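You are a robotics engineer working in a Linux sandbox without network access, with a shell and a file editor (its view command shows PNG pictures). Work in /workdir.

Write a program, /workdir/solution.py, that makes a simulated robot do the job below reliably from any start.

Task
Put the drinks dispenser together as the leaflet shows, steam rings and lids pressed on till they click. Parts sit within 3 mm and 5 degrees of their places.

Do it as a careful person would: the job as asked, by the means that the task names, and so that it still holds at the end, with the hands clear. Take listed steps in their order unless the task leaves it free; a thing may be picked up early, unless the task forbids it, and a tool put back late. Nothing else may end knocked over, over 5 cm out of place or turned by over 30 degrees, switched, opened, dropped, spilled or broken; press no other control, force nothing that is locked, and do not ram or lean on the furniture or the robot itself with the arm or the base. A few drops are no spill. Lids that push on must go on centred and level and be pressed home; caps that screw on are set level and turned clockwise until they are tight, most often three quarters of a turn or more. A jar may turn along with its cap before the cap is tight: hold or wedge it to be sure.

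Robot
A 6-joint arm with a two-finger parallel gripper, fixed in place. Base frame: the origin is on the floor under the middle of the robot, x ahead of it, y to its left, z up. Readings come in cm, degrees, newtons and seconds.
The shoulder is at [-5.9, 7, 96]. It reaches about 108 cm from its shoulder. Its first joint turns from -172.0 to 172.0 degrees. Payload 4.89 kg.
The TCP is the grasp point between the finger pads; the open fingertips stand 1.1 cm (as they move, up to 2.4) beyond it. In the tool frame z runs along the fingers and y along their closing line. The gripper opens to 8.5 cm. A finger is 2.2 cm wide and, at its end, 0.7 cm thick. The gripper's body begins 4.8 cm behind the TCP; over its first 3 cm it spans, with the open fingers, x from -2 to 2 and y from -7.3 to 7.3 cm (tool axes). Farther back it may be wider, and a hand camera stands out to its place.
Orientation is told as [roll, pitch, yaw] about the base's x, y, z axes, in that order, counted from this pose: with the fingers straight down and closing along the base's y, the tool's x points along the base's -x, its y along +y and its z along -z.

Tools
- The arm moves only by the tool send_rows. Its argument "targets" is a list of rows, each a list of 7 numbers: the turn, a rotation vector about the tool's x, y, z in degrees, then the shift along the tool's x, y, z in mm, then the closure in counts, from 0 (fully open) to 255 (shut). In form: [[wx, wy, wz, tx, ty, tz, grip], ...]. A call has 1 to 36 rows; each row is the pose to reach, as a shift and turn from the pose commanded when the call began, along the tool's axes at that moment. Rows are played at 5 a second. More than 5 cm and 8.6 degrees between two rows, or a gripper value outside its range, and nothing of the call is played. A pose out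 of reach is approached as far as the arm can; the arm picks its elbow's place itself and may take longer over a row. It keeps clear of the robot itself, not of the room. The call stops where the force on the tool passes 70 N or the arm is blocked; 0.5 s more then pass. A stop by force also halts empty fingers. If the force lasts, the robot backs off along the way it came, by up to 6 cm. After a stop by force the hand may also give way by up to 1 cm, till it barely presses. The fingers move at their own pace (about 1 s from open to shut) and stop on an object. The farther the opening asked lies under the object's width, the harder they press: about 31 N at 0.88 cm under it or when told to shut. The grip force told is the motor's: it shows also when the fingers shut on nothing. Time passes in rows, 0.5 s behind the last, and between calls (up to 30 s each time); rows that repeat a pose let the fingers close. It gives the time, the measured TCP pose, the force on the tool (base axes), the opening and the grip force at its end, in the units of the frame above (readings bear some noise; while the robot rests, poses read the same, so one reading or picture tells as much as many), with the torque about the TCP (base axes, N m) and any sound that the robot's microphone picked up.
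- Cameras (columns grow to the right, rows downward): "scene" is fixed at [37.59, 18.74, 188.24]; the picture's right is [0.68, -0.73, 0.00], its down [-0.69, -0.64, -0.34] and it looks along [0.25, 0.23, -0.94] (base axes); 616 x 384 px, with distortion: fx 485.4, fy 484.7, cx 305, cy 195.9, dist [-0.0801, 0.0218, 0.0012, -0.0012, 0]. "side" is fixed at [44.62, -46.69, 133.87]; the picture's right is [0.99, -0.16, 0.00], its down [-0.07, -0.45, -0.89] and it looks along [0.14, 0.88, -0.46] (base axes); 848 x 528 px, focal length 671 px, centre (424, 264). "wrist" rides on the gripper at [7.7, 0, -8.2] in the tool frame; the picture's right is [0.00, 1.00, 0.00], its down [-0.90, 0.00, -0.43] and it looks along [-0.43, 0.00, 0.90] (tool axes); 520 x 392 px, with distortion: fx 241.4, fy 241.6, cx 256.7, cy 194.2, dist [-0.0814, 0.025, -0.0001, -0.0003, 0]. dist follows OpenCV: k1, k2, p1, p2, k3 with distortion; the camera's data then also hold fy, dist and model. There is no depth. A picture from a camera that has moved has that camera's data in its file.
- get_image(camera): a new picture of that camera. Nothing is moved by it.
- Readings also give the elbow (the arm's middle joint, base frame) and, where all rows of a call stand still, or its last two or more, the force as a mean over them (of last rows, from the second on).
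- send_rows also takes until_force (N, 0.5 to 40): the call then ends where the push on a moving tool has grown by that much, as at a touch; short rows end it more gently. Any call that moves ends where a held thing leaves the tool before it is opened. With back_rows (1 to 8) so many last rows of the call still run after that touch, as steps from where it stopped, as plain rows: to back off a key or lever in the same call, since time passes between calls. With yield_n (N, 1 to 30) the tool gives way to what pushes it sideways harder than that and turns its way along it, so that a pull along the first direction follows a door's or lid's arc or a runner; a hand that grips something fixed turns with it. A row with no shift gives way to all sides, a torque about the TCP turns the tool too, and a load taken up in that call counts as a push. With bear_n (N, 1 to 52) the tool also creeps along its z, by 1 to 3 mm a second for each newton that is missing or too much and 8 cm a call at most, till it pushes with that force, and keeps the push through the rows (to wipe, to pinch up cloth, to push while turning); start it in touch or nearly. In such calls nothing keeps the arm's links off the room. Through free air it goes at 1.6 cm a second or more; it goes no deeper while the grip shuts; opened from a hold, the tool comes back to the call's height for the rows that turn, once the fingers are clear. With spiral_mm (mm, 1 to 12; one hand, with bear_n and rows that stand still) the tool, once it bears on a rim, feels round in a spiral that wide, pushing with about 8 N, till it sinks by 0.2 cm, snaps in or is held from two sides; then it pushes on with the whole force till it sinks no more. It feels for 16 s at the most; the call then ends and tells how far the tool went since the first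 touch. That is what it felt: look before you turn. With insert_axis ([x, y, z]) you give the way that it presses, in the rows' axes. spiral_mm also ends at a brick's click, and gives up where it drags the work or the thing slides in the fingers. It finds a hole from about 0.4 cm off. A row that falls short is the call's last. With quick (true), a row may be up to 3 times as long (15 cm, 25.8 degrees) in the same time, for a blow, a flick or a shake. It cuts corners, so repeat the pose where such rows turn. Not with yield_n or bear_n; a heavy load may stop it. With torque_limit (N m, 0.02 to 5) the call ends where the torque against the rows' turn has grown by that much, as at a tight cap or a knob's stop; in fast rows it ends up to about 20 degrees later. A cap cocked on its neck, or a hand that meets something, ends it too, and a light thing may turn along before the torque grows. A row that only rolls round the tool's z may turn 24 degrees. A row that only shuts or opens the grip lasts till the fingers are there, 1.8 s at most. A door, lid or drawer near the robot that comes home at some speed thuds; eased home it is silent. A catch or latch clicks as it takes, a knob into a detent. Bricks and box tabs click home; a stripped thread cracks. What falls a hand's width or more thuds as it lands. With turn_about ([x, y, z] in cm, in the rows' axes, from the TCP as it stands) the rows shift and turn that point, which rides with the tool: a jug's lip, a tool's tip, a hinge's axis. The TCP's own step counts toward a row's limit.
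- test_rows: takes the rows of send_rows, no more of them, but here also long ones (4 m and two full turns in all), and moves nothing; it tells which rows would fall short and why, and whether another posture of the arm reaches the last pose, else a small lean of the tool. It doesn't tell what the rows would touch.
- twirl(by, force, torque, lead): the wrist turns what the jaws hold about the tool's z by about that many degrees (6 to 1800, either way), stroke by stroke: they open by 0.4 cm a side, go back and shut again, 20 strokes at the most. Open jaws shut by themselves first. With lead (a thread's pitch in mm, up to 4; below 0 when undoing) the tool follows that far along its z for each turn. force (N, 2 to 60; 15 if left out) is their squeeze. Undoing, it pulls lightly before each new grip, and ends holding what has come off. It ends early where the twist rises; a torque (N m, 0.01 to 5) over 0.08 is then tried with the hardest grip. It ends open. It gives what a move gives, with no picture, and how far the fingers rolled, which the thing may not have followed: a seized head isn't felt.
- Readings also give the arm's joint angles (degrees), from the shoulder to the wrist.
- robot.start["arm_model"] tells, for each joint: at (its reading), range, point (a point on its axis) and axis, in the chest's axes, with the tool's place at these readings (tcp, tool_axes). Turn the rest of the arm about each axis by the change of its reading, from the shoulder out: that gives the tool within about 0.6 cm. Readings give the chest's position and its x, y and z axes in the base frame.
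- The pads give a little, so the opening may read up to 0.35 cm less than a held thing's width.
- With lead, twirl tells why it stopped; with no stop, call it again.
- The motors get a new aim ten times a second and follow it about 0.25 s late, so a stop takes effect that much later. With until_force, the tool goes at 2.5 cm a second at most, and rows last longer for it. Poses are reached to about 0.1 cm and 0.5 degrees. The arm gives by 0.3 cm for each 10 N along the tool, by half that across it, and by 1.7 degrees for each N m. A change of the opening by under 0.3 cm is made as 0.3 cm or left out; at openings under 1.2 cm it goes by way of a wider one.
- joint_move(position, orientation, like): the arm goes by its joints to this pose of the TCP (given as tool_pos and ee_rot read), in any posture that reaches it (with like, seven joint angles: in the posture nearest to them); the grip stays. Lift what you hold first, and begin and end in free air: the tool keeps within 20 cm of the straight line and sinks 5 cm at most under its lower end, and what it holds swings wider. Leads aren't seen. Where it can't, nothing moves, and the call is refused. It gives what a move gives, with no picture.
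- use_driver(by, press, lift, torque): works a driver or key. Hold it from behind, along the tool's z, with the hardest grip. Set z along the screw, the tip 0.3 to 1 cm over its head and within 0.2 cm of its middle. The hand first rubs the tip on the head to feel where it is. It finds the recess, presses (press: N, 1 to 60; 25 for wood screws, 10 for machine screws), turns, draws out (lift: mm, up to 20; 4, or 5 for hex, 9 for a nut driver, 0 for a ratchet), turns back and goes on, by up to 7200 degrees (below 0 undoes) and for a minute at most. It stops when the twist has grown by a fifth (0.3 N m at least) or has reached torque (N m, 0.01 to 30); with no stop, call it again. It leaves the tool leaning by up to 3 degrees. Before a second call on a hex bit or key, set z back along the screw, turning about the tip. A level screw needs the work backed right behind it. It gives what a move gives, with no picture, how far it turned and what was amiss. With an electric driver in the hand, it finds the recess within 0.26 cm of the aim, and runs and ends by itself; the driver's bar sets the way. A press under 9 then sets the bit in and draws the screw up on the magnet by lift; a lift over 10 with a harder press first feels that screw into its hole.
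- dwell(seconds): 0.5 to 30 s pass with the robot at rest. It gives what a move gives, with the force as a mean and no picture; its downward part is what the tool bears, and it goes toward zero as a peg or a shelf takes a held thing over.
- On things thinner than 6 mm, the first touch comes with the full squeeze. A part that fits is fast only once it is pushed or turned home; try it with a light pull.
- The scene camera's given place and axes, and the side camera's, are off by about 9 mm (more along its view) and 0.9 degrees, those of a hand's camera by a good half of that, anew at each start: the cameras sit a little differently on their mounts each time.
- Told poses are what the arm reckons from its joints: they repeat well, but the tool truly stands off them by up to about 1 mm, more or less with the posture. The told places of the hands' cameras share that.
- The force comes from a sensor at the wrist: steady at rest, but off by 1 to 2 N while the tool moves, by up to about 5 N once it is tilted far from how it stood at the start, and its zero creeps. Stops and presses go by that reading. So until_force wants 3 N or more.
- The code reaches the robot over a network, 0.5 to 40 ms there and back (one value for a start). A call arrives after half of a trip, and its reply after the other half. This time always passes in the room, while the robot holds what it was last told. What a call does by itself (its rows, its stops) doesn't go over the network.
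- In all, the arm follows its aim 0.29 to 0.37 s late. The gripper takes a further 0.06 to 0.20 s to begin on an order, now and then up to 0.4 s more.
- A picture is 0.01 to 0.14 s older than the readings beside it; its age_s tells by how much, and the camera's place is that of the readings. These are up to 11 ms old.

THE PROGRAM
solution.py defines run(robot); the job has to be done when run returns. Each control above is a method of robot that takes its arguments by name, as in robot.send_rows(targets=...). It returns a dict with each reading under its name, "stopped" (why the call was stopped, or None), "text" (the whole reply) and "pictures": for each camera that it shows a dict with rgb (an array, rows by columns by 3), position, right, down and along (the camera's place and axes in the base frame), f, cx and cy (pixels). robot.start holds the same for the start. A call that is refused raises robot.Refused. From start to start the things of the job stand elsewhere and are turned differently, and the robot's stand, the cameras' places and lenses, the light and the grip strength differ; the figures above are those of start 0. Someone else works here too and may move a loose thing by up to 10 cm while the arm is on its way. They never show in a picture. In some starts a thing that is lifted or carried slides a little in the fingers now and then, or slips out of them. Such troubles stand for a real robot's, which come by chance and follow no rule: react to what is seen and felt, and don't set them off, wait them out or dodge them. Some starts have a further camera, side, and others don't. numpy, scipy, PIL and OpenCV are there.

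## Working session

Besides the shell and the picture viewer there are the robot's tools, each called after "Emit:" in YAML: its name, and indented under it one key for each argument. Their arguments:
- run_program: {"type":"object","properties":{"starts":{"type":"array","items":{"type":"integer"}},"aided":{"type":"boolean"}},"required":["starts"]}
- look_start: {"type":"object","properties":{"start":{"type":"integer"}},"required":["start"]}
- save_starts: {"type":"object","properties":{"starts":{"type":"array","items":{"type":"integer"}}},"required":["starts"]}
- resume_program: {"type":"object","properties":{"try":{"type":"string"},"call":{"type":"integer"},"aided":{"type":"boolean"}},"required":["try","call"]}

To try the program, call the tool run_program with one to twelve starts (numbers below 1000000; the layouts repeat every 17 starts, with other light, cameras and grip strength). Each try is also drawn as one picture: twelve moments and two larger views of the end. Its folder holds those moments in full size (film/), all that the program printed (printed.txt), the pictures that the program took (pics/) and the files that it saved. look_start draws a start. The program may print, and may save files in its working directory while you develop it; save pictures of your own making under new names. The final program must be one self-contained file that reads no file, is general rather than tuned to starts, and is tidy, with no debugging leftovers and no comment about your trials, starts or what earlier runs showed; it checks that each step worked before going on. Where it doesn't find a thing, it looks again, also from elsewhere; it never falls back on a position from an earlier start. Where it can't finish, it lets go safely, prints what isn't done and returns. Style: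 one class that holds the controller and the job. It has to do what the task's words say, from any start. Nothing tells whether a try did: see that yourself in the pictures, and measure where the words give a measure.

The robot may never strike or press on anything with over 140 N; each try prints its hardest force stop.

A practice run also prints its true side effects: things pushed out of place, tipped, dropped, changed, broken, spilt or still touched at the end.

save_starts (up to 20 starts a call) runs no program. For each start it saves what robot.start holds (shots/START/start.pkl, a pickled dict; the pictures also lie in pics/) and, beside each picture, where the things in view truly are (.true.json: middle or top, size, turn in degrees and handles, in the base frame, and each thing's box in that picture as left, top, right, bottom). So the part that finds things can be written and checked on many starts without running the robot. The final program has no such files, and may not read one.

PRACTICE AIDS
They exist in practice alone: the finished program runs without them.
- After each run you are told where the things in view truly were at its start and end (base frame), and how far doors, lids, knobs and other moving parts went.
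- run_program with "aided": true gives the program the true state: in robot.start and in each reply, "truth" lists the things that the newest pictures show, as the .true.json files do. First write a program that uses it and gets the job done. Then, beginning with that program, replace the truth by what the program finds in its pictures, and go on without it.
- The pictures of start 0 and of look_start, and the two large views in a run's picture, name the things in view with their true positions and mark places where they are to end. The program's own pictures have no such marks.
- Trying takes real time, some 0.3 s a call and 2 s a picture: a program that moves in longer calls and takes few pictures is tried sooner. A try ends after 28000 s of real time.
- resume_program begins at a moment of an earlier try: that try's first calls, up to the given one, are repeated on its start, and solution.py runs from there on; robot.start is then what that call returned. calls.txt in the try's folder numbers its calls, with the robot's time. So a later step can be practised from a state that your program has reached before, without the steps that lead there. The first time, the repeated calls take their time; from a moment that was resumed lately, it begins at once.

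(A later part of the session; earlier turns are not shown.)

```bash
cd /workdir; cat src/c_vision.py
```

```text
# ---------------------------------------------------------------- pictures

COLOURS = ("table", "board", "grey", "white", "paper", "blue", "red", "orange", "brown", "green")
FLAVOURS = ("orange", "brown", "green")
WOOD = np.array([1, 0.84, 0.47])


def hues(light):
    hue, saturation, value = cv2.split(cv2.cvtColor(light.astype(np.float32), cv2.COLOR_RGB2HSV))
    return (hue + 40) % 360 - 40, saturation, value, saturation * value


def white_balance(views):
    """Gains that bring the table's wood to a fixed colour."""
    light = np.concatenate([view.light[view.clear][::7] for view in views])[None]
    hue, saturation, value, _ = hues(light)
    wood = (hue > 34) & (hue < 75) & (saturation > 0.35) & (value > 0.08)
    unclipped = light[wood & (value < 0.95)]
    return WOOD / np.median(unclipped / unclipped[:, :1], 0) / np.median(value[wood])


def classify(view, gains):
    """Marks each pixel with one bit for each colour that it may have."""
    hue, saturation, value, chroma = hues(cv2.GaussianBlur(view.light, (0, 0), 0.5) * gains)

    def tinted(low, high, least):
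        return (hue > low) & (hue <= high) & (saturation > least)

    grey, vivid = saturation < 0.36, (chroma > 0.44) | ((saturation > 0.955) & (chroma > 0.08))
    masks = (tinted(37, 65, 0.3), tinted(24, 37, 0.3) & ~vivid | tinted(28, 37, 0.3), grey, grey & (value > 0.1),
             (saturation < 0.25) & (value > 0.3), tinted(200, 245, 0.42), tinted(-15, 7, 0.7) & (chroma > 0.03),
             tinted(7, 26, 0.4) & vivid, tinted(4, 21, 0.2) & ~vivid, tinted(85, 175, 0.25))
    view.colours = sum(mask.astype(np.uint16) << bit for bit, mask in enumerate(masks))


def has_colour(view, pixels, *names):
    return pick(view.colours, pixels) & sum(1 << COLOURS.index(name) for name in names) > 0


def project(view, points):
    """Pixels of points in the base frame; those outside the lens's field go far off the picture."""
    local = (points - view.pose[:3, 3]) @ view.pose[:3, :3]
    depth = np.maximum(local[..., 2], 1e-3)
    x, y = local[..., 0] / depth, local[..., 1] / depth
    square = x * x + y * y
    k1, k2, p1, p2 = view.distortion[:4]
    gain = 1 + square * (k1 + square * k2)
    bent = np.stack([x * gain + 2 * p1 * x * y + p2 * (square + 2 * x * x),
                     y * gain + 2 * p2 * x * y + p1 * (square + 2 * y * y)], -1)
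    return np.where((square < 2.6)[..., None], bent * view.focal + view.centre, -1000)


def make_view(picture, opening, correction):
    """A wrist picture with its lens, its corrected pose and the mask of what the hand leaves clear."""
    axes = Rotation.from_matrix(np.transpose([picture[k] for k in ("right", "down", "along")])).as_matrix()
    rgb = np.asarray(picture["rgb"], np.float32)
    view = SimpleNamespace(rgb=rgb, light=cv2.GaussianBlur((rgb / 255) ** 2.2, (0, 0), 0.5),
                           focal=np.array([picture["f"], picture.get("fy", picture["f"])]),
                           centre=np.array([picture["cx"], picture["cy"]]), distortion=picture.get("dist", [0] * 4),
                           told=frame(axes, picture["position"]), pose=CAMERA_MOUNT @ correction)
    clear = np.zeros(rgb.shape[:2], np.uint8)
    clear[4:-4, 4:-4] = 1
    balls = hand_balls(opening)
    depths = (balls[:, :3] - view.pose[:3, 3]) @ view.pose[:3, 2]
    for pixel, size in zip(project(view, balls[:, :3]), view.focal[0] * (balls[:, 3] + 0.15) / np.maximum(depths, 1)):
        cv2.circle(clear, tuple(pixel.astype(int).tolist()), int(size), 0, -1)
    view.clear, view.pose = clear > 0, view.told @ correction
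    return view


def pick(image, pixels):
    column, row = np.moveaxis(np.clip(np.rint(pixels), 0, np.array(image.shape[1::-1]) - 1).astype(int), -1, 0)
    return image[row, column]


def hidden(view, points, things, slack=0.1):
    """Which points are covered by the things."""
    eye = view.pose[:3, 3]
    rays = points - eye
    rays = rays * (1 - slack / norm(rays))[:, None]
    covered = np.zeros(len(points), bool)
    for thing in things:
        axes = thing.pose[:3, :3]
        covered |= blocks(thing.shape, (eye - thing.pose[:3, 3]) @ axes, rays @ axes)
    return covered


def outline(shape, eye):
    """The shape's edges and the limbs of its round faces as seen from the eye, in its own frame."""
    found = [shape.edges]
    for (r0, z0), (r1, z1) in zip(shape.profile, shape.profile[1:]):
        if z1 > z0:
            cosine = (r0 + (r1 - r0) / (z1 - z0) * (eye[2] - z0)) / max(norm(eye[:2]), 1e-6)
            for side in SIDES if abs(cosine) < 1 else ():
                out = bearing(np.degrees(np.arctan2(eye[1], eye[0]) + side * np.arccos(cosine)))
                found.append(along_line(r0 * out + z0 * Z, r1 * out + z1 * Z, 0.7 * shape.step))
    return np.concatenate(found)


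def match_edges(view, thing, others, reach):
    """Looks for the thing's visible edges within reach (pixels) of where its pose puts them.

    Gives the edges' points, their normals in the picture, the offsets to the steps found and their strengths.
    """
    edges = outline(thing.shape, moved(inverse(thing.pose), view.pose[None, :3, 3])[0])
    points, ways = moved(thing.pose, edges[:, 0]), edges[:, 1] @ thing.pose[:3, :3].T
    pixels = project(view, points)
    seen = pick(view.clear, pixels) & (abs((ways * unit(points - view.pose[:3, 3])).sum(1)) < 0.97)
    seen[seen] = ~hidden(view, points[seen], [thing] + others)
    points, ways, pixels = points[seen], ways[seen], pixels[seen]
    if not len(points):
        return points, pixels, np.zeros(0), np.zeros(0)
    tangents = unit(project(view, points + 0.02 * ways) - pixels)
    normals = tangents[:, ::-1] * (1, -1)
    offsets = np.arange(-reach - 1, reach + 1.1, 0.5)
    strips = (pixels[:, None] + normals[:, None] * offsets[:, None]).astype(np.float32)
    light = sum(cv2.remap(view.light, strips + np.float32(s * tangents[:, None]), None, cv2.INTER_CUBIC)
                for s in (-1, 0, 1)) / 3
    steps = norm(light[:, 2:] - light[:, :-2])
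    before, here, after = steps[:, :-2], steps[:, 1:-1], steps[:, 2:]
    contrast = here / (norm(light[:, 2:-2]) + 0.01) ** 0.7 * (here >= before) * (here > after)
    offsets = offsets[2:-2]
    best = np.arange(len(points)), (np.sqrt(contrast) * np.exp(-(offsets / reach) ** 2)).argmax(1)
    fine = 0.25 * (before[best] - after[best]) / np.minimum(before[best] - 2 * here[best] + after[best], -1e-9)
    return points, normals, (offsets[best[1]] + fine) * (contrast[best] > 0), np.clip(contrast[best] / 0.12 - 0.2, 0, 1)


def edge_equations(view, thing, others, reach):
    """Linear equations for a small move of the thing (about its middle, base axes) and of the camera (its own axes).

    Each row is six terms for the thing, six for the camera, the offset in pixels and the edge's weight.
    """
    points, normals, offsets, weights = match_edges(view, thing, others, reach)
    local = (points - view.pose[:3, 3]) @ view.pose[:3, :3]
    slope = view.focal[0] / local[:, 2:] * np.column_stack([normals, -(normals * local[:, :2]).sum(1) / local[:, 2]])
    pull = slope @ view.pose[:3, :3].T
    return np.column_stack([pull, np.cross(points - middle(thing), pull), -slope, -np.cross(local, slope), offsets, weights])


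def solve(terms, offsets, weights, reach, stiffness, drift):
    """The robust least-squares step, with a spring that pulls back the drift so far."""
    step = np.zeros(terms.shape[1])
    for _ in range(5):
        trust = 0.3 * weights / (1 + ((terms @ step - offsets) / (0.3 * reach)) ** 2) / reach
        step = np.linalg.solve(terms.T @ (terms * trust[:, None]) + stiffness, terms.T @ (trust * offsets) - stiffness @ drift)
    return step


def middle(thing):
    return thing.pose[:3, :3] @ thing.shape.middle + thing.pose[:3, 3]


def put(thing, pose):
    return SimpleNamespace(**{**vars(thing), "pose": pose})


def nudged(thing, step):
    return put(thing, shift(middle(thing)) @ twist(step) @ shift(-middle(thing)) @ thing.pose)


def springs(spread, axes=np.eye(3)):
    """The stiffness for these spreads (cm, then degrees) along and about the axes."""
    both = np.kron(np.eye(2), axes)
    return both @ np.diag(np.concatenate([spread[:3], np.radians(spread[3:])]) ** -2.0) @ both.T


def in_front(view, thing, others):
    """Those of the others that may cover the thing in this view."""
    rays = np.array([middle(t) for t in [thing] + others]) - view.pose[:3, 3]
    sizes = np.degrees(np.arcsin(np.minimum(np.array([t.shape.radius + 0.5 for t in [thing] + others]) / norm(rays), 1)))
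    return [t for t, near in zip(others, angle_between(rays[1:], rays[0]) < sizes[0] + sizes[1:]) if near]


def fit(thing, views, others, stiffness, reaches=(5, 3, 2, 1.5, 1.5)):
    """The thing, moved until its edges lie on those in the pictures."""
    covers = [in_front(view, thing, others) for view in views]
    drift = np.zeros(6)
    for reach in reaches:
        rows = np.concatenate([edge_equations(view, thing, cover, reach) for view, cover in zip(views, covers)])
        step = solve(rows[:, :6], rows[:, 12], rows[:, 13], reach, stiffness, drift)
        thing, drift = nudged(thing, step), drift + step
    return thing


def calibrate(body, views, correction):
    """Fits the body and the camera's place on the hand together. Gives both, and corrects the views."""
    stiffness = np.diag(np.concatenate([np.diag(springs((5, 5, 5, 0.02, 0.02, 20))), np.diag(springs((1, 1, 1, 1, 1, 1)))]))
    for reach in (14, 14, 10, 10, 7, 7, 5, 4, 3, 2, 1.5, 1.5):
        rows = np.concatenate([edge_equations(view, body, [], reach) for view in views])
        step = solve(rows[:, :12], rows[:, 12], rows[:, 13], reach, stiffness, np.concatenate([np.zeros(6), untwist(correction)]))
        body, correction = nudged(body, step[:6]), correction @ twist(step[6:])
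        for view in views:
            view.pose = view.told @ correction
    return body, correction


def sightings(view, points, colour, things):
    """Which points are in sight and show the colour, and which are in sight."""
    pixels = project(view, points)
    seen = pick(view.clear, pixels)
    seen[seen] = ~hidden(view, points[seen], things)
    return seen & has_colour(view, pixels, *colour.split()), seen


def judge(thing, views, others, reach=1.5):
    """Notes how well the pictures bear the thing out: its match (0 to 1) and the weight of its evidence."""
    good = edges = coloured = spots = 0
    skin = moved(thing.pose, thing.shape.skin)
    for view in views:
        cover = in_front(view, thing, others)
        _, _, offsets, weights = match_edges(view, thing, cover, reach)
        good, edges = good + (weights * np.exp(-(offsets / (0.6 * reach)) ** 2)).sum(), edges + len(weights)
        yes, seen = sightings(view, skin, thing.colour, [thing] + cover)
        coloured, spots = coloured + yes.sum(), spots + seen.sum()
    thing.match = good / (edges + 10) * min(1, 0.35 + coloured / (spots + 3))
    thing.evidence = (thing.match - 0.25) * edges ** 0.5
    return thing


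# ---------------------------------------------------------------- finding things

SURE, LIKELY = 0.52, 0.3


def inset(table, points):
    """How far points lie inside the table's edge."""
    return -(points[..., :2] @ table.sides[:, :2].T + table.sides[:, 2]).max(-1)


def testimony(view, points, colour, things, table):
    """The weights for and against the colour at each point. Grey says little in front of what is grey itself."""
    yes, seen = sightings(view, points, colour, things)
    against, weights = seen & ~yes, yes.astype(float)
    if table and colour in ("grey", "white"):
        eye = view.pose[:3, 3]
        ground = eye + (points[yes] - eye) * ((eye[2] - table.level) / np.maximum(eye[2] - points[yes, 2:], 1))
        weights[yes] = np.where((inset(table, ground) < 0.5) | hidden(view, ground, things), 0.1, 1)
    return weights, against


def votes(views, points, colour, things, table=None):
    """For each point, the share of the views with a sight of it that show the colour there."""
    yes, no = np.sum([testimony(view, points.reshape(-1, 3), colour, things, table) for view in views], 0)
    return (yes / (yes + no + 0.5)).reshape(points.shape[:-1])


def sheet_of(low, high, height, step):
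    """A level lattice with two index axes."""
    points = lattice((*low, height), (*high, height), step)
    return points.reshape(len(np.unique(points[:, 0])), -1, 3)


def find_body(views, low, high):
    """The body, found by the row of coloured patches on its dark top."""
    grid = np.stack([sheet_of(low[:2], high[:2], z, 1.2) for z in np.arange(low[2], high[2], 1.5)])
    green = ndimage.gaussian_filter(votes(views, grid, "green", []), 0.7)
    peaks = (green == ndimage.maximum_filter(green, 3)) & (green > 0.1)
    patches = np.array([(x, SEAT_Y, TOP_Z) for x in LANES])
    dark = np.concatenate([lattice((-11.7, y, z), (11.7, y, z), 3.9) for y, z in
                           ((7.2, TOP_Z), (0.5, TOP_Z), (-3, SHELF_Z), (-7, SHELF_Z))])
    found = []
    for place in grid[peaks][np.argsort(-green[peaks])[:12]]:
        poses = np.concatenate([shift(place) @ turn(Z, np.arange(0, 360, 3)) @ shift(-patch) for patch in patches])
        merit = (votes(views, moved(poses, patches), " ".join(FLAVOURS), []).mean(1)
                 * votes(views, moved(poses, dark), "grey", []).mean(1) ** 3)
        found.append((merit.max(), poses[merit.argmax()]))
    bodies = []
    for _, pose in sorted(found, key=lambda f: -f[0])[:3]:
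        for body in (pose, pose @ shift(patches[1]) @ turn(Z, 180) @ shift(-patches[1])):
            body = SimpleNamespace(shape=BODY, colour="grey", pose=body)
            body = fit(body, views, [], springs((3, 3, 3, 0.02, 0.02, 10)), (12, 9, 7, 5, 4, 3))
            bodies.append(judge(body, views, [], 4))
    return max(bodies, key=lambda body: body.match, default=None)


def find_table(views, body):
    """The convex polygon round all the wood that lies at the level of the body's foot."""
    grid = sheet_of(body.pose[:2, 3] - 90, body.pose[:2, 3] + 90, body.pose[2, 3], 0.8)
    wood = ndimage.binary_opening(votes(views, grid, "table board", [body]) > 0.7)
    labels, _ = ndimage.label(ndimage.binary_dilation(wood, iterations=3))
    points = grid[wood & (np.bincount(labels[wood], minlength=labels.max() + 1) > 400)[labels]][:, :2]
    return SimpleNamespace(level=body.pose[2, 3], sides=ConvexHull(points).equations, low=points.min(0), high=points.max(0))


def best_views(views, place, things, count):
    """The nearest views with a free sight of the place."""
    around = place + lattice((-2, -2, 0), (2, 2, 0), 1)
    worth = [sightings(view, around, "grey", things)[1].mean() / norm(view.pose[:3, 3] - place) for view in views]
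    return [views[i] for i in np.argsort(worth)[::-1][:count] if worth[i] > 0]


def blobs(shape, colour, views, things, table, grid):
    """Places on the grid where a thing of this colour and size may be, the likeliest first."""
    inside = (inset(table, grid) > 0) & (norm(grid[..., :2]) < 112 + shape.radius / 2)
    share = np.zeros(inside.shape)
    for thing in things:
        if thing.shape is LEAFLET:
            inside[inside] = distance(LEAFLET, moved(inverse(thing.pose), grid[inside])) > 2.5
    share[inside] = votes(views, grid[inside], colour, things, table)
    size = np.ptp(shape.bounds, axis=0)[:2].min() / norm(grid[0, 1] - grid[0, 0])
    share = ndimage.gaussian_filter(share, 0.22 * size)
    peaks = (share == ndimage.maximum_filter(share, int(0.7 * size))) & (share > 0.15)
    return grid[peaks][np.argsort(-share[peaks])]


def coverage(shape, poses, moves, screens):
    """For each pose and move, how much of the colour the shape's outline covers on the screens, less the rest."""
    merit = np.zeros((len(poses), len(moves)))
    centre = poses[0, :3, :3] @ shape.middle + poses[0, :3, 3]
    for screen in screens:
        def cast(points):
            local = (points - screen.eye) @ screen.axes.T
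            return local[..., :2] / local[..., 2:] * screen.scale

        half = int(1.2 * shape.radius / screen.step) + 2
        pieces = [np.int32(8 * (cast(moved(poses, piece)) - cast(centre) + half)) for piece in shape.pieces]
        for i in range(len(poses)):
            mask = np.zeros((2 * half + 1,) * 2, np.float32)
            for piece in pieces:
                cv2.fillConvexPoly(mask, cv2.convexHull(piece[i]), 1, shift=3)
            sums = cv2.matchTemplate(screen.weights, mask, cv2.TM_CCORR)
            merit[i] += pick(sums, cast(centre + moves) + len(sums) // 2)
    return merit


def stances(shape, colour, views, things, table, place, level):
    """The poses near the place whose outlines cover the colour best: upright first, then the likeliest others."""
    step, play = 0.7 * shape.step, 0.5 * shape.radius + 0.8
    half = int((1.2 * shape.radius + 1.6 * play) / step) + 4
    screens = []
    for view in views:
        eye, ahead = view.pose[:3, 3], unit(place - view.pose[:3, 3])
        right = unit(np.cross(view.pose[:3, 1], ahead))
        axes = np.array([right, np.cross(ahead, right), ahead])
        rays = place - eye + step * lattice((-half, -half), (half, half), 1)[:, ::-1] @ axes[:2]
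        yes, no = testimony(view, eye + rays * (eye[2] - place[2]) / np.maximum(-rays[:, 2:], 1), colour, things, table)
        screens.append(SimpleNamespace(eye=eye, axes=axes, step=step, scale=norm(place - eye) / step,
                                       weights=np.float32(yes - 0.8 * no).reshape(2 * half + 1, -1)))

    def best(tip):
        centre = np.array([*place[:2], level + 0.5 - moved(tip, shape.rim - shape.middle)[:, 2].min()])
        for yaws, span, gap in ((np.arange(0, 360, 15), play, 1.5 * step), (np.arange(-10, 11, 2), 4 * step, step)):
            turned = turn(Z, yaws) @ tip
            moves = np.concatenate([lattice((-span, -span, z), (span, span, z), gap) for z in (-0.5, 0.5)])
            merit = coverage(shape, shift(centre) @ turned @ shift(-shape.middle), moves, screens)
            yaw, move = np.unravel_index(merit.argmax(), merit.shape)
            tip, centre = turned[yaw], centre + moves[move] * (1, 1, 0)
        return merit.max(), shift(centre + moves[move] * Z) @ tip @ shift(-shape.middle)

    yield best(shape.tips[0])
    yield from sorted(map(best, shape.tips[1:]), key=lambda found: -found[0])[:3]


def tilt(thing):
    return angle_between(thing.pose[:3, 2], Z)


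def aligned(pose, axis, towards):
    """The pose, turned about its origin by the least that brings an axis (base frame) to a new direction."""
    return frame(turn(unit(np.cross(axis, towards)), angle_between(axis, towards))[:3, :3] @ pose[:3, :3], pose[:3, 3])


def lowest(thing):
    return moved(thing.pose, thing.shape.rim)[:, 2].min()


def settle(thing, views, others, levels):
    """Prefers the thing at rest on the nearest of these levels, where the pictures allow that."""
    shape, up = thing.shape, thing.pose[2, :3]
    rests = np.array(shape.rests)[:, 2, :3]
    if shape.round:
        rests = np.column_stack([norm(rests[:, :2])[:, None] * unit(up[:2]), rests[:, 2]])
    rest = rests[np.argmax(rests @ up)]
    thing = judge(thing, views, others)
    thing.flat = False
    flat = put(thing, aligned(thing.pose @ shift(shape.middle), thing.pose[:3, :3] @ rest, Z) @ shift(-shape.middle))
    drop = min((z - lowest(flat) for z in levels), key=abs)
    if angle_between(rest, up) > 14 or abs(drop) > 0.7:
        return thing
    flat = fit(put(flat, shift(drop * Z) @ flat.pose), views, others, springs((1, 1, 0.005, 0.03, 0.03, 10)), (3, 2, 1.5, 1.5))
    flat = judge(flat, views, others)
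    flat.flat = True
    flat.evidence *= 1.5 if shape is PAN else 1.3 if rest[2] > 0.99 else 1.15
    return max(flat, thing, key=lambda t: t.evidence)


def overlap(thing, others, margin=0.0):
    """How deep the thing, grown by the margin, reaches into the others."""
    skin = moved(thing.pose, thing.shape.skin)
    return max([0] + [margin + 1.5 * (t.shape is LEAFLET) - distance(t.shape, moved(inverse(t.pose), skin)).min() for t in others
                      if norm(middle(t) - middle(thing)) < t.shape.radius + thing.shape.radius + margin])


def recognise(shape, colour, views, things, table, place, level):
    """The thing that best explains the pictures near the place."""
    views = best_views(views, place, things, 6 if shape.radius < 12 else 12)
    best = SimpleNamespace(shape=shape, colour=colour, pose=shift(place - shape.middle), views=views, match=0, evidence=-99,
                           flat=False)
    near = [t for t in things if any(in_front(view, best, [t]) for view in views)]
    reaches = [max(1, 1.6 * shape.step) * r for r in (4, 3)] + [3, 2, 2, 1.5]
    for merit, pose in stances(shape, colour, views, near, table, place, level) if views else ():
        for change in shape.alike if merit > 0 else ():
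            thing = fit(put(best, pose @ change), views, near, springs((1, 1, 0.6, 8, 8, 20)), reaches)
            best = max(best, settle(thing, views, near, (level, level + 1)), key=lambda t: t.evidence)
        if best.match > SURE + 0.08:
            break
    return best


def search(shape, colour, views, things, table, level, low, high, count):
    """Up to so many such things between two corners, the best first."""
    grid = sheet_of(low, high, level + 0.5 + moved(shape.tips[0], shape.middle[None])[0, 2], 1.5 * shape.step)
    found = []
    for place in blobs(shape, colour, views, things, table, grid)[:count + 6]:
        sure = [t for t in found if t.match > SURE]
        if len(sure) >= count:
            break
        if all(norm(middle(t) - place) > 0.7 * shape.radius for t in sure):
            found.append(recognise(shape, colour, views, things + sure, table, place, level))
    kept = []
    for thing in sorted(found, key=lambda t: -t.evidence):
        apart = all(norm(middle(t) - middle(thing)) > 0.9 * shape.radius for t in kept)
        if thing.match > LIKELY and apart and (shape is BOARD or overlap(thing, things) < 0.5):
            kept.append(thing)
    return kept[:count]


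def find_holders(views, boards, things):
    """The three holders for the nozzles, on whichever end of a board shows them."""
    rows = [[SimpleNamespace(shape=HOLDER, colour="table board", pose=board.pose @ turn(Z, yaw) @ shift(place))
             for place in HOLDER_PLACES] for board in boards for yaw in (0, 180)]
    for row in rows:
        for i, holder in enumerate(row):
            near = best_views(views, middle(holder), things, 5) or views[:1]
            row[i] = judge(fit(holder, near, things, springs((0.3, 0.3, 0.02, 0.1, 0.1, 1)), (3, 2, 1.5)), near, things)
    best = max(rows, key=lambda row: sum(holder.match for holder in row), default=[])
    return best if sum(holder.match for holder in best) > 1.1 else []
```

```bash
cd /workdir; cat src/d_planning.py
```

```text
# ---------------------------------------------------------------- the leaflet's steps

def lane_steps(shape, colours, y, z, depth, drop=0.0, press=False):
    """Three steps that lower a part into each lane: it enters this deep, and may be let drop the last bit."""
    return [Step(shape, colour, frame(place=[(x, y, z + depth + 2.5), (x, y, z + depth + 0.35), (x, y, z + drop)]),
                 shift(x, y, z), press) for x, colour in zip(LANES, colours)]


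def leaflet_steps(flavours):
    """The steps in order. A way and a home are poses of the part in the body's frame."""
    bay = shift(0, BAY_Y, FLOOR_Z)
    return ([Step(PAN, "grey", bay @ frame(place=[(0, -7, 2.2), (0, -1, 1.4), (0, -1, 0.05), (0, 0, 0.05)]), bay, False),
             Step(GRID, "grey", bay @ frame(place=[(0, -9.5, 3), (0, -2.1, 2.5), (0, -2.1, 1.4)]), bay @ shift(0, 0, 0.9), False)]
            + lane_steps(NOZZLE, ["red"] * 3, HOLE_Y, SHELF_Z - 2.2, 2.2, drop=0.6)
            + lane_steps(FUNNEL, ["white"] * 3, HOLE_Y, SHELF_Z, 1.0)
            + lane_steps(RING, ["blue"] * 3, HOLE_Y, SHELF_Z + 2.8, 0.6, press=True)
            + lane_steps(CANISTER, flavours, SEAT_Y, TOP_Z, 0.8)
            + lane_steps(STIRRER, ["white"] * 3, SEAT_Y, TOP_Z + 0.3, 6.3, drop=0.5)
            + lane_steps(LID, flavours, SEAT_Y, TOP_Z + 6, 0.6, press=True))


Step = namedtuple("Step", "shape colour way home press")
BASES = {GRID.name: PAN, FUNNEL.name: NOZZLE, RING.name: FUNNEL, STIRRER.name: CANISTER, LID.name: CANISTER}


# ---------------------------------------------------------------- grips

PICK_PLAY, RELEASE_PLAY = 1.1, 0.7
BACK_OFF = 6.0
ROOMY = 2.5
ANY_TILT, SOME_TILT = range(-135, 136, 15), (0, 10, -10, 20, -20, 32, -32, 45, -45)


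def give_grips(shape, spins, *kinds):
    """Notes the shape's grips: tool poses in its frame, by kind and by the spins that leave the shape the same.

    A kind is a width, frames whose y is the closing line, heights of the pads' lowest corner in those frames,
    tilts about the closing line, and a cost.
    """
    grips = []
    for width, seats, lows, tilts, cost in kinds:
        balls = hand_balls(width + 0.2)
        for seat, low, lean in product(seats, lows, tilts):
            aside, a = 0.55 * np.clip(lean / 35, -1, 1), np.radians(lean)
            height = low + 0.45 * max(np.cos(a), 0) + (1.1 - abs(aside)) * abs(np.sin(a))
            pose = seat @ shift(height * Z) @ turn(Y, lean) @ frame(FINGERS_DOWN) @ shift(aside, 0, 0.45 - fingertip(width))
            swept = moved(pose @ frame(place=np.outer((0, -1, -2, -4), Z)), balls[:, :3])
            if (distance(shape, swept.reshape(-1, 3)).reshape(4, -1) - balls[:, 3]).min() > 0.03:
                grips.append((pose, width, cost + 0.5 * lows.index(low) + abs(lean) / 90))
    poses, shape.widths, shape.costs = map(np.array, zip(*grips))
    shape.spins = turn(Z, np.arange(spins) * 360 / spins)
    shape.grips = shape.spins @ poses[:, None]


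def seats(headings, *places):
    return [shift(x, y, 0) @ turn(Z, yaw) for x, y in places or [(0, 0)] for yaw in headings]


def by_its_ends(length):
    return length, [shift(x, 0, length / 2) @ turn(X, 90) for x in (0, 0.5, -0.5)], (-0.45, -0.15), (0,), 2


give_grips(BODY, 1, (6.36, seats((90, 270), (0, SEAT_Y - 1.5)), (TOP_Z + 0.1,), SOME_TILT[:7], 0))
give_grips(PAN, 1, (3.6, seats((90, 270), (0, -5.8), (0, -5.0)), (0.2,), SOME_TILT, 0))
give_grips(GRID, 2, (5.6, seats([0], (9.2, 0)), (0.25,), (52, 58, 64), 0), (5.6, seats([0], (-9.2, 0)), (0.25,), (-52,), 3),
           (5.6, seats([0], (0, 0), (4, 0), (-4, 0), (8, 0), (-8, 0)), (0.25,), SOME_TILT, 0.5))
give_grips(NOZZLE, 24, (2.8, seats([0]), (2.3, 1.9, 1.2), ANY_TILT, 0), (1.7, seats([0]), (0.3, -0.4, -1), ANY_TILT, 1),
           by_its_ends(3.2))
give_grips(FUNNEL, 24, (5.2, seats([0]), (2.0, 2.4), ANY_TILT, 0), (3.6, seats([0]), (-0.3, -1), ANY_TILT, 1), by_its_ends(3.4))
give_grips(RING, 24, (5.2, seats([0]), (0.65, 0.3), ANY_TILT, 0), by_its_ends(1.4))
give_grips(CANISTER, 1, (5.4, seats((90, 270), (0, 0), (0, 2), (0, -2)), (5.0, 3.0), ANY_TILT, 0),
           (7.2, seats((0, 180)), (5.0, 3.0), ANY_TILT, 0.3))
give_grips(STIRRER, 24, (1.4, seats([0]), (4.2, 4.6, 3.4), ANY_TILT, 0), (3.8, seats([0]), (0.1,), ANY_TILT, 1.5))
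give_grips(LID, 2, (1.0, seats([90]), (1.55,), SOME_TILT, 0), (3.5, seats([0]), (1.55,), SOME_TILT, 0.3),
           (5.4, seats([90]), (0.65,), ANY_TILT, 0.6), (7.2, seats([0]), (0.65,), ANY_TILT, 0.9))

# The open fingertips' leading corners on the grid's front slat, to push it home.
GRID_PUSH = SimpleNamespace(widths=np.full(4, 7.0), grips=np.array(
    [[shift(0, -2.8, 1.0) @ turn(X, lean) @ turn(Z, 90 * side) @ frame(FINGERS_DOWN) @ shift(1.1 * side, 0, -fingertip(7))
      for side in SIDES] for lean in (12, 20, 30, 40)]))


# ---------------------------------------------------------------- free space

def without(things, *left_out):
    return [thing for thing in things if not any(thing is other for other in left_out)]


def free_space(room, points, radii, things):
    """For each set of balls, its least gap from the table and the things; what is roomy isn't measured closely."""
    gap = points[..., 2] - radii - room.table.level
    radii = np.broadcast_to(radii, gap.shape)
    low, high = points.reshape(-1, 3).min(0, initial=np.inf), points.reshape(-1, 3).max(0, initial=-np.inf)
    for thing in things:
        centre, reach = middle(thing), thing.shape.radius + ROOMY
        if gap.size and norm(centre - centre.clip(low, high)) < reach + radii.max():
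            near = norm(points - centre) < reach + radii
            local, size = moved(inverse(thing.pose), points[near]), radii[near]
            found = box_distance(thing.shape.bounds[None], local)[:, 0] - size
            close = found < ROOMY
            found[close] = distance(thing.shape, local[close]) - size[close]
            gap[near] = np.minimum(gap[near], found)
    return gap.min(-1, initial=ROOMY)


def clearance(room, poses, opening, things, load=()):
    """For each tool pose, the least gap that hand, arm and load (points in the tool frame) leave."""
    balls = np.concatenate([hand_balls(opening), np.pad(np.reshape(load, (-1, 3)), ((0, 0), (0, 1)))])
    _, *joints = arm_frames(posture(poses, room.shoulder), room.shoulder)
    links = [a + share * (b - a) for a, b, count in zip(joints, joints[1:], (8, 3, 3)) for share in np.linspace(0, 1, count)]
    return np.minimum(free_space(room, moved(poses, balls[:, :3]), balls[:, 3], things),
                      free_space(room, np.stack(links, 1), 5.5, things))


def awkwardness(room, poses):
    """A cost for each tool pose: infinite out of reach, and rising with lean and stretch."""
    q, lean = posture(poses, room.shoulder), angle_between(poses[..., :3, 2], -Z)
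    cost = (lean / 35) ** 2 + 0.25 * np.maximum(stretch(q) - 76, 0) + 2 * np.maximum(abs(q[..., 5]) - 2.4, 0)
    return np.where(reachable(q) & (lean < 66), cost, np.inf)


def backing(pose):
    """The hand's poses as it draws back from a grip."""
    return np.stack([pose @ shift(0, 0, -back) for back in (0, 1, 2.5, BACK_OFF)])


def rising(pose):
    """The way straight down to a pose."""
    return frame(place=np.outer((4, 2, 0.8, 0), Z)) @ pose


def grip_costs(room, shape, way, play, fixed, loose):
    """The cost of each grip for leading a thing along a way of poses, with the hand coming or going at the last.

    Fixed things in the way rule a grip out. Loose ones make it dear, as they have to be put aside first.
    """
    held = line(*way, step=1.5)[:, None, None] @ shape.grips
    free = backing(held[-1])
    cost = np.max([awkwardness(room, poses) for poses in (held[0], held[-1], free[-1])], 0)
    for things, price in ((fixed, np.inf), (loose, 20)):
        gap = np.full(cost.shape, ROOMY)
        for width in np.unique(shape.widths):
            for poses, opening in [(p, min(width + play, FULL_OPENING)) for p in free] + [(p, width) for p in held[::-1]]:
                left = np.isfinite(cost) & (gap > 0.05) & (shape.widths == width)[:, None]
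                if left.any():
                    gap[left] = np.minimum(gap[left], clearance(room, poses[left], opening, things))
        cost = cost + np.where(gap > 0.05, 2 * np.maximum(0.7 - gap, 0) + 0.2 * (ROOMY - gap), price)
    return cost


def in_the_way(room, way, grip, opening, things, shape=None):
    """The things that the hand, or the shape that it leads, would touch along a way."""
    poses = line(*way, step=1.0)
    hand = np.concatenate([poses @ grip, backing(way[-1] @ grip)])
    swept = moved(poses, shape.rim[::3] + 0.5 * Z).reshape(1, -1, 3) if shape else np.zeros((1, 0, 3))
    floor = clearance(room, hand, opening, []).min()
    return [thing for thing in things if clearance(room, hand, opening, [thing]).min() < min(0.05, floor)
            or distance(thing.shape, moved(inverse(thing.pose), swept[0])).min(initial=np.inf) < 0.8]


# ---------------------------------------------------------------- moves

def support(room, points):
    """The height of the table or board under each point."""
    level = np.full(len(points), room.table.level)
    for board in (thing for thing in room.fixed if thing.shape is BOARD):
        level += (abs(moved(inverse(board.pose), points)[:, :2]) < BOARD.bounds[1, :2]).all(1)
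    return level


def parking_places(room, shape, things, rests):
    """Poses at rest on free places that are easy to reach. The long parts go on the empty body."""
    if shape in (PAN, GRID):
        place = shift(0, SEAT_Y, RAIL_Z) if shape is PAN else shift(0, -6.2, SHELF_Z)
        return [room.body.pose @ place @ turn(Z, yaw) for yaw in (0, 180) for _ in rests]
    spots = lattice((*room.table.low, 0), (*room.table.high, 0), 2)
    spots = spots[(inset(room.table, spots) > 6) & (norm(spots[:, :2] - room.shoulder[:2]) < 95)]
    spots[:, 2] = support(room, spots)
    gap = inset(room.table, spots) - 2
    if any(thing.shape in (PAN, GRID) for thing in room.loose):
        gap = np.minimum(gap, box_distance(block(22, (-20, 0), 9)[None], moved(inverse(room.body.pose), spots))[:, 0] + 3)
    for thing in things:
        above = moved(inverse(thing.pose), spots + np.multiply.outer((0.5, 8, 16, 24), Z)[:, None])
        if thing.shape is BOARD:
            gap = np.minimum(gap, abs((abs(above[0, :, :2]) - BOARD.bounds[1, :2]).max(1)) + 1.5)
        else:
            gap = np.minimum(gap, box_distance(thing.shape.bounds[None], above)[..., 0].min(0) - 2 * (thing is room.body))
    merit = np.minimum(gap, 8) - 0.25 * np.maximum(abs(norm(spots[:, :2] - room.shoulder[:2]) - 66) - 10, 0)
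    merit[gap < 4.5] = -np.inf
    places, upright = [], [thing for thing in things if thing.shape is not BOARD]
    for _ in range(3):
        if not np.isfinite(merit.max(initial=-np.inf)):
            break
        spot = spots[merit.argmax()]
        merit[norm(spots - spot) < 10] = -np.inf
        for rest in rests:
            for yaw in [0] if shape.round and abs(rest[2, 2]) > 0.99 else range(0, 360, 45):
                pose = turn(Z, yaw) @ rest @ shift(-shape.middle * (1, shape is not CANISTER, 1))
                pose = shift(spot - moved(pose, shape.rim)[:, 2].min() * Z) @ pose
                rim = moved(pose, shape.rim)
                foot = rim[rim[:, 2] < spot[2] + 1.2]
                if ((support(room, spot + 1.2 * (foot - spot)) == spot[2]).all()
                        and overlap(SimpleNamespace(shape=shape, pose=pose), upright, 1.2) == 0):
                    places.append(pose)
    return places


def choose_move(room, part, way=None, barred=()):
    """The next move that brings the part nearer to the end of its way: straight there, or to a parking place.

    Without a way the part is just put aside. Grips near the barred tool poses are shunned.
    """
    shape, fixed, loose = part.shape, without(room.fixed, part), without(room.loose, part)
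    start = grip_costs(room, shape, rising(part.pose), PICK_PLAY, fixed, loose) + shape.costs[:, None]
    for pose in barred:
        apart = untwist((inverse(pose) @ part.pose @ shape.grips).reshape(-1, 4, 4)).reshape(*start.shape, 6)
        start[(norm(apart[..., :3]) < 1.5) & (norm(apart[..., 3:]) < 0.4)] += 4
    ways = [way]
    costs = [np.full(start.shape, np.inf) if way is None else grip_costs(room, shape, way, RELEASE_PLAY, fixed, loose)]
    totals = np.array([(start.min(1) + costs[0].min(1)).min()])
    for rests in (shape.rests[:1], shape.rests[1:]):
        if totals.min() > 9 and np.isfinite(start.min()):
            for place in parking_places(room, shape, fixed + loose, rests):
                ways.append(rising(place))
                costs.append(grip_costs(room, shape, ways[-1], PICK_PLAY, fixed + loose, []))
            best = np.array(costs).min(2)
            hops = (best[:, None] + best + shape.costs).min(2) + 5
            ahead = np.concatenate([[0], hops[1:, 0]])
            totals = (start.min(1) + best).min(1) + (0 if way is None else np.minimum(ahead, (hops + ahead).min(1)))
            if np.isfinite(totals.min()):
                break
    if not np.isfinite(totals.min()):
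        return None
    goal = totals.argmin()
    kind = (start.min(1) + costs[goal].min(1)).argmin()
    rolls = [posture(pose @ shape.grips[kind], room.shoulder)[:, 5] for pose in (part.pose, ways[goal][-1])]
    pairs = start[kind][:, None] + costs[goal][kind] + 0.1 * abs(rolls[0][:, None] - rolls[1])
    if shape is STIRRER and goal == 0:
        pairs += 3 * (np.subtract.outer(np.arange(24), np.arange(24)) % 6 > 0)
    first, last = np.unravel_index(pairs.argmin(), pairs.shape)
    grip, width, spin = shape.grips[kind, first], shape.widths[kind], shape.spins[last] @ inverse(shape.spins[first])
    blockers = (in_the_way(room, rising(part.pose), grip, width + PICK_PLAY, loose)
                + in_the_way(room, ways[goal] @ spin, grip, width + RELEASE_PLAY, loose, shape))
    return SimpleNamespace(grip=grip, width=width, spin=spin, way=ways[goal] @ spin, final=goal == 0, blockers=blockers,
                           cost=totals.min())


def working_cost(room, pose, steps):
    """How hard the hardest of the steps would be with the body at this pose."""
    fixed = without(room.fixed, room.body) + [put(room.body, pose)]
    return max(grip_costs(room, step.shape, pose @ step.way, RELEASE_PLAY, fixed, []).min() for step in steps)


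def body_move(room, steps):
    """A short drag that brings the body to where the arm can work on it, or None if there is no need or no way."""
    body, fixed = room.body, without(room.fixed, room.body)
    hardest = [steps[i] for i in (0, 1, 11, 13)]
    if working_cost(room, body.pose, hardest) < 9:
        return None
    moves = np.array([(*place, yaw) for place in lattice((-27, -27, 0), (27, 27, 0), 3) for yaw in range(-30, 31, 10)])
    poses = frame(place=moves[:, :3]) @ body.pose @ turn(Z, moves[:, 3])
    reach = norm(moved(poses, np.array([(0, -11, 0), (0, 4, 0)]))[..., :2] - room.shoulder[:2])
    foot, tried = along_box(block(12, 8.3, (0.7, 0.7)), 2)[:, 0], 0
    for pose in poses[np.argsort(np.maximum(abs(reach - 66) - 10, 0).sum(1) + 0.2 * norm(moves * (1, 1, 1, 0.2)))]:
        swept = moved(line(body.pose, pose, step=3), foot)
        gap = np.min([distance(t.shape, moved(inverse(t.pose), swept.reshape(-1, 3))) for t in fixed], 0).reshape(len(swept), -1)
        if gap.min() < min(0.8, gap[0].min() - 0.1) or inset(room.table, swept[-1]).min() < 3:
            continue
        way, tried = np.array([body.pose, pose]), tried + 1
        costs = np.maximum(*(grip_costs(room, BODY, w, PICK_PLAY, fixed, []) for w in (way, way[::-1]))) + BODY.costs[:, None]
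        if np.isfinite(costs.min()) and working_cost(room, pose, hardest) < 9:
            grip = BODY.grips[costs.argmin(), 0]
            return SimpleNamespace(grip=grip, width=BODY.widths[0], way=way,
                                   blockers=in_the_way(room, way, grip, FULL_OPENING, room.loose, BODY))
        if tried > 25:
            break
    return None


def route(room, start, end, opening, things, load=()):
    """The legs of a free way between two tool poses, as low as it may be, or None."""
    best, best_margin = None, -np.inf
    for (leave, come), draw_in, rise in product(((0, 0), (5, 0), (0, 5), (5, 5)), (0, 14), (0, 4, 8, 13, 18, 24, 31, 39)):
        poses = np.array([start, start @ shift(0, 0, -leave), end @ shift(0, 0, -come), end])
        ends = posture(poses, room.shoulder)
        vias, heights = ends[1:3].copy(), poses[1:3, 2, 3]
        vias[:, 2] += np.maximum(heights.min() + rise - heights, 0)
        limit = np.sqrt(np.maximum(stretch(ends[[0, 3]]).clip(79) ** 2 - vias[:, 2] ** 2, 0))
        vias[:, 1] = np.minimum(np.maximum(vias[:, 1] - draw_in, np.minimum(vias[:, 1], 30)), limit)
        stops = np.concatenate([ends[:2], vias, ends[2:]])
        if stretch(stops[1:]).max() > max(FULL_STRETCH + 0.2, stretch(stops[0]) + 0.01):
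            continue
        legs = [arm_frames(np.linspace(a, b, 100), room.shoulder)[0] for a, b in zip(stops, stops[1:]) if norm(a - b) > 1e-6]
        if not legs:
            return []
        path = np.concatenate(legs)
        travel = np.concatenate([[0], np.cumsum(np.dot((1, 0.15), gaps(path)))])
        kept = np.searchsorted(travel, np.linspace(0, travel[-1], int(travel[-1] / 1.2) + 2)).clip(0, len(path) - 1)
        gap, travel = clearance(room, path[kept], opening, things, load), travel[kept]
        needed = np.minimum(gap[0] + 0.15 * travel, gap[-1] + 0.15 * (travel[-1] - travel)).clip(None, ROOMY) - 0.3
        margin = (gap - needed).min()
        if margin >= 0:
            return legs
        if margin > best_margin and gap.min() > min(0.6, gap[0], gap[-1]) - 0.08:
            best, best_margin = legs, margin
    return best


def viewpoints(room, start, place, away, count, things):
    """Free tool poses that look at the place from sides as different as may be, in a handy order."""
    azimuth, elevation = np.array(list(product(range(0, 360, 20), (82, 68, 54, 42)))).T
    level, up = bearing(azimuth), np.radians(elevation)[:, None]
    rays = np.cos(up) * level + np.sin(up) * Z
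    ahead = -np.cos(up - 0.2) * level - np.sin(up - 0.2) * Z
    right = np.cross(Z, -level)
    poses = frame(np.stack([right, np.cross(ahead, right), ahead], -1), place + away * rays) @ inverse(CAMERA_MOUNT)
    cost = 0.3 * awkwardness(room, poses)
    cost[clearance(room, poses, FULL_OPENING, things) < 2] = np.inf
    around = place + lattice((-1.5, -1.5, 0), (1.5, 1.5, 0), 1.5)
    tall = [thing for thing in things if thing.shape in (BODY, LEAFLET, CANISTER) and norm(middle(thing) - place) > 3]
    for i in np.flatnonzero(np.isfinite(cost)):
        cost[i] += 4 * hidden(SimpleNamespace(pose=poses[i] @ CAMERA_MOUNT), around, tall).mean()
    rolls, roll, chosen = posture(poses, room.shoulder)[:, 5], posture(start, room.shoulder)[5], []
    apart = np.full(len(poses), 90.0)
    while len(chosen) < count and np.isfinite(cost.min()):
        chosen.append(np.argmin(cost + np.maximum(45 - apart, 0) / 12 + abs(rolls - roll) / count))
        cost[chosen[-1]], apart = np.inf, np.minimum(apart, angle_between(rays, rays[chosen[-1]]))
    chosen.sort(key=lambda i: rolls[i])
    return poses[chosen[::-1] if chosen and abs(rolls[chosen[-1]] - roll) < abs(rolls[chosen[0]] - roll) else chosen]
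```

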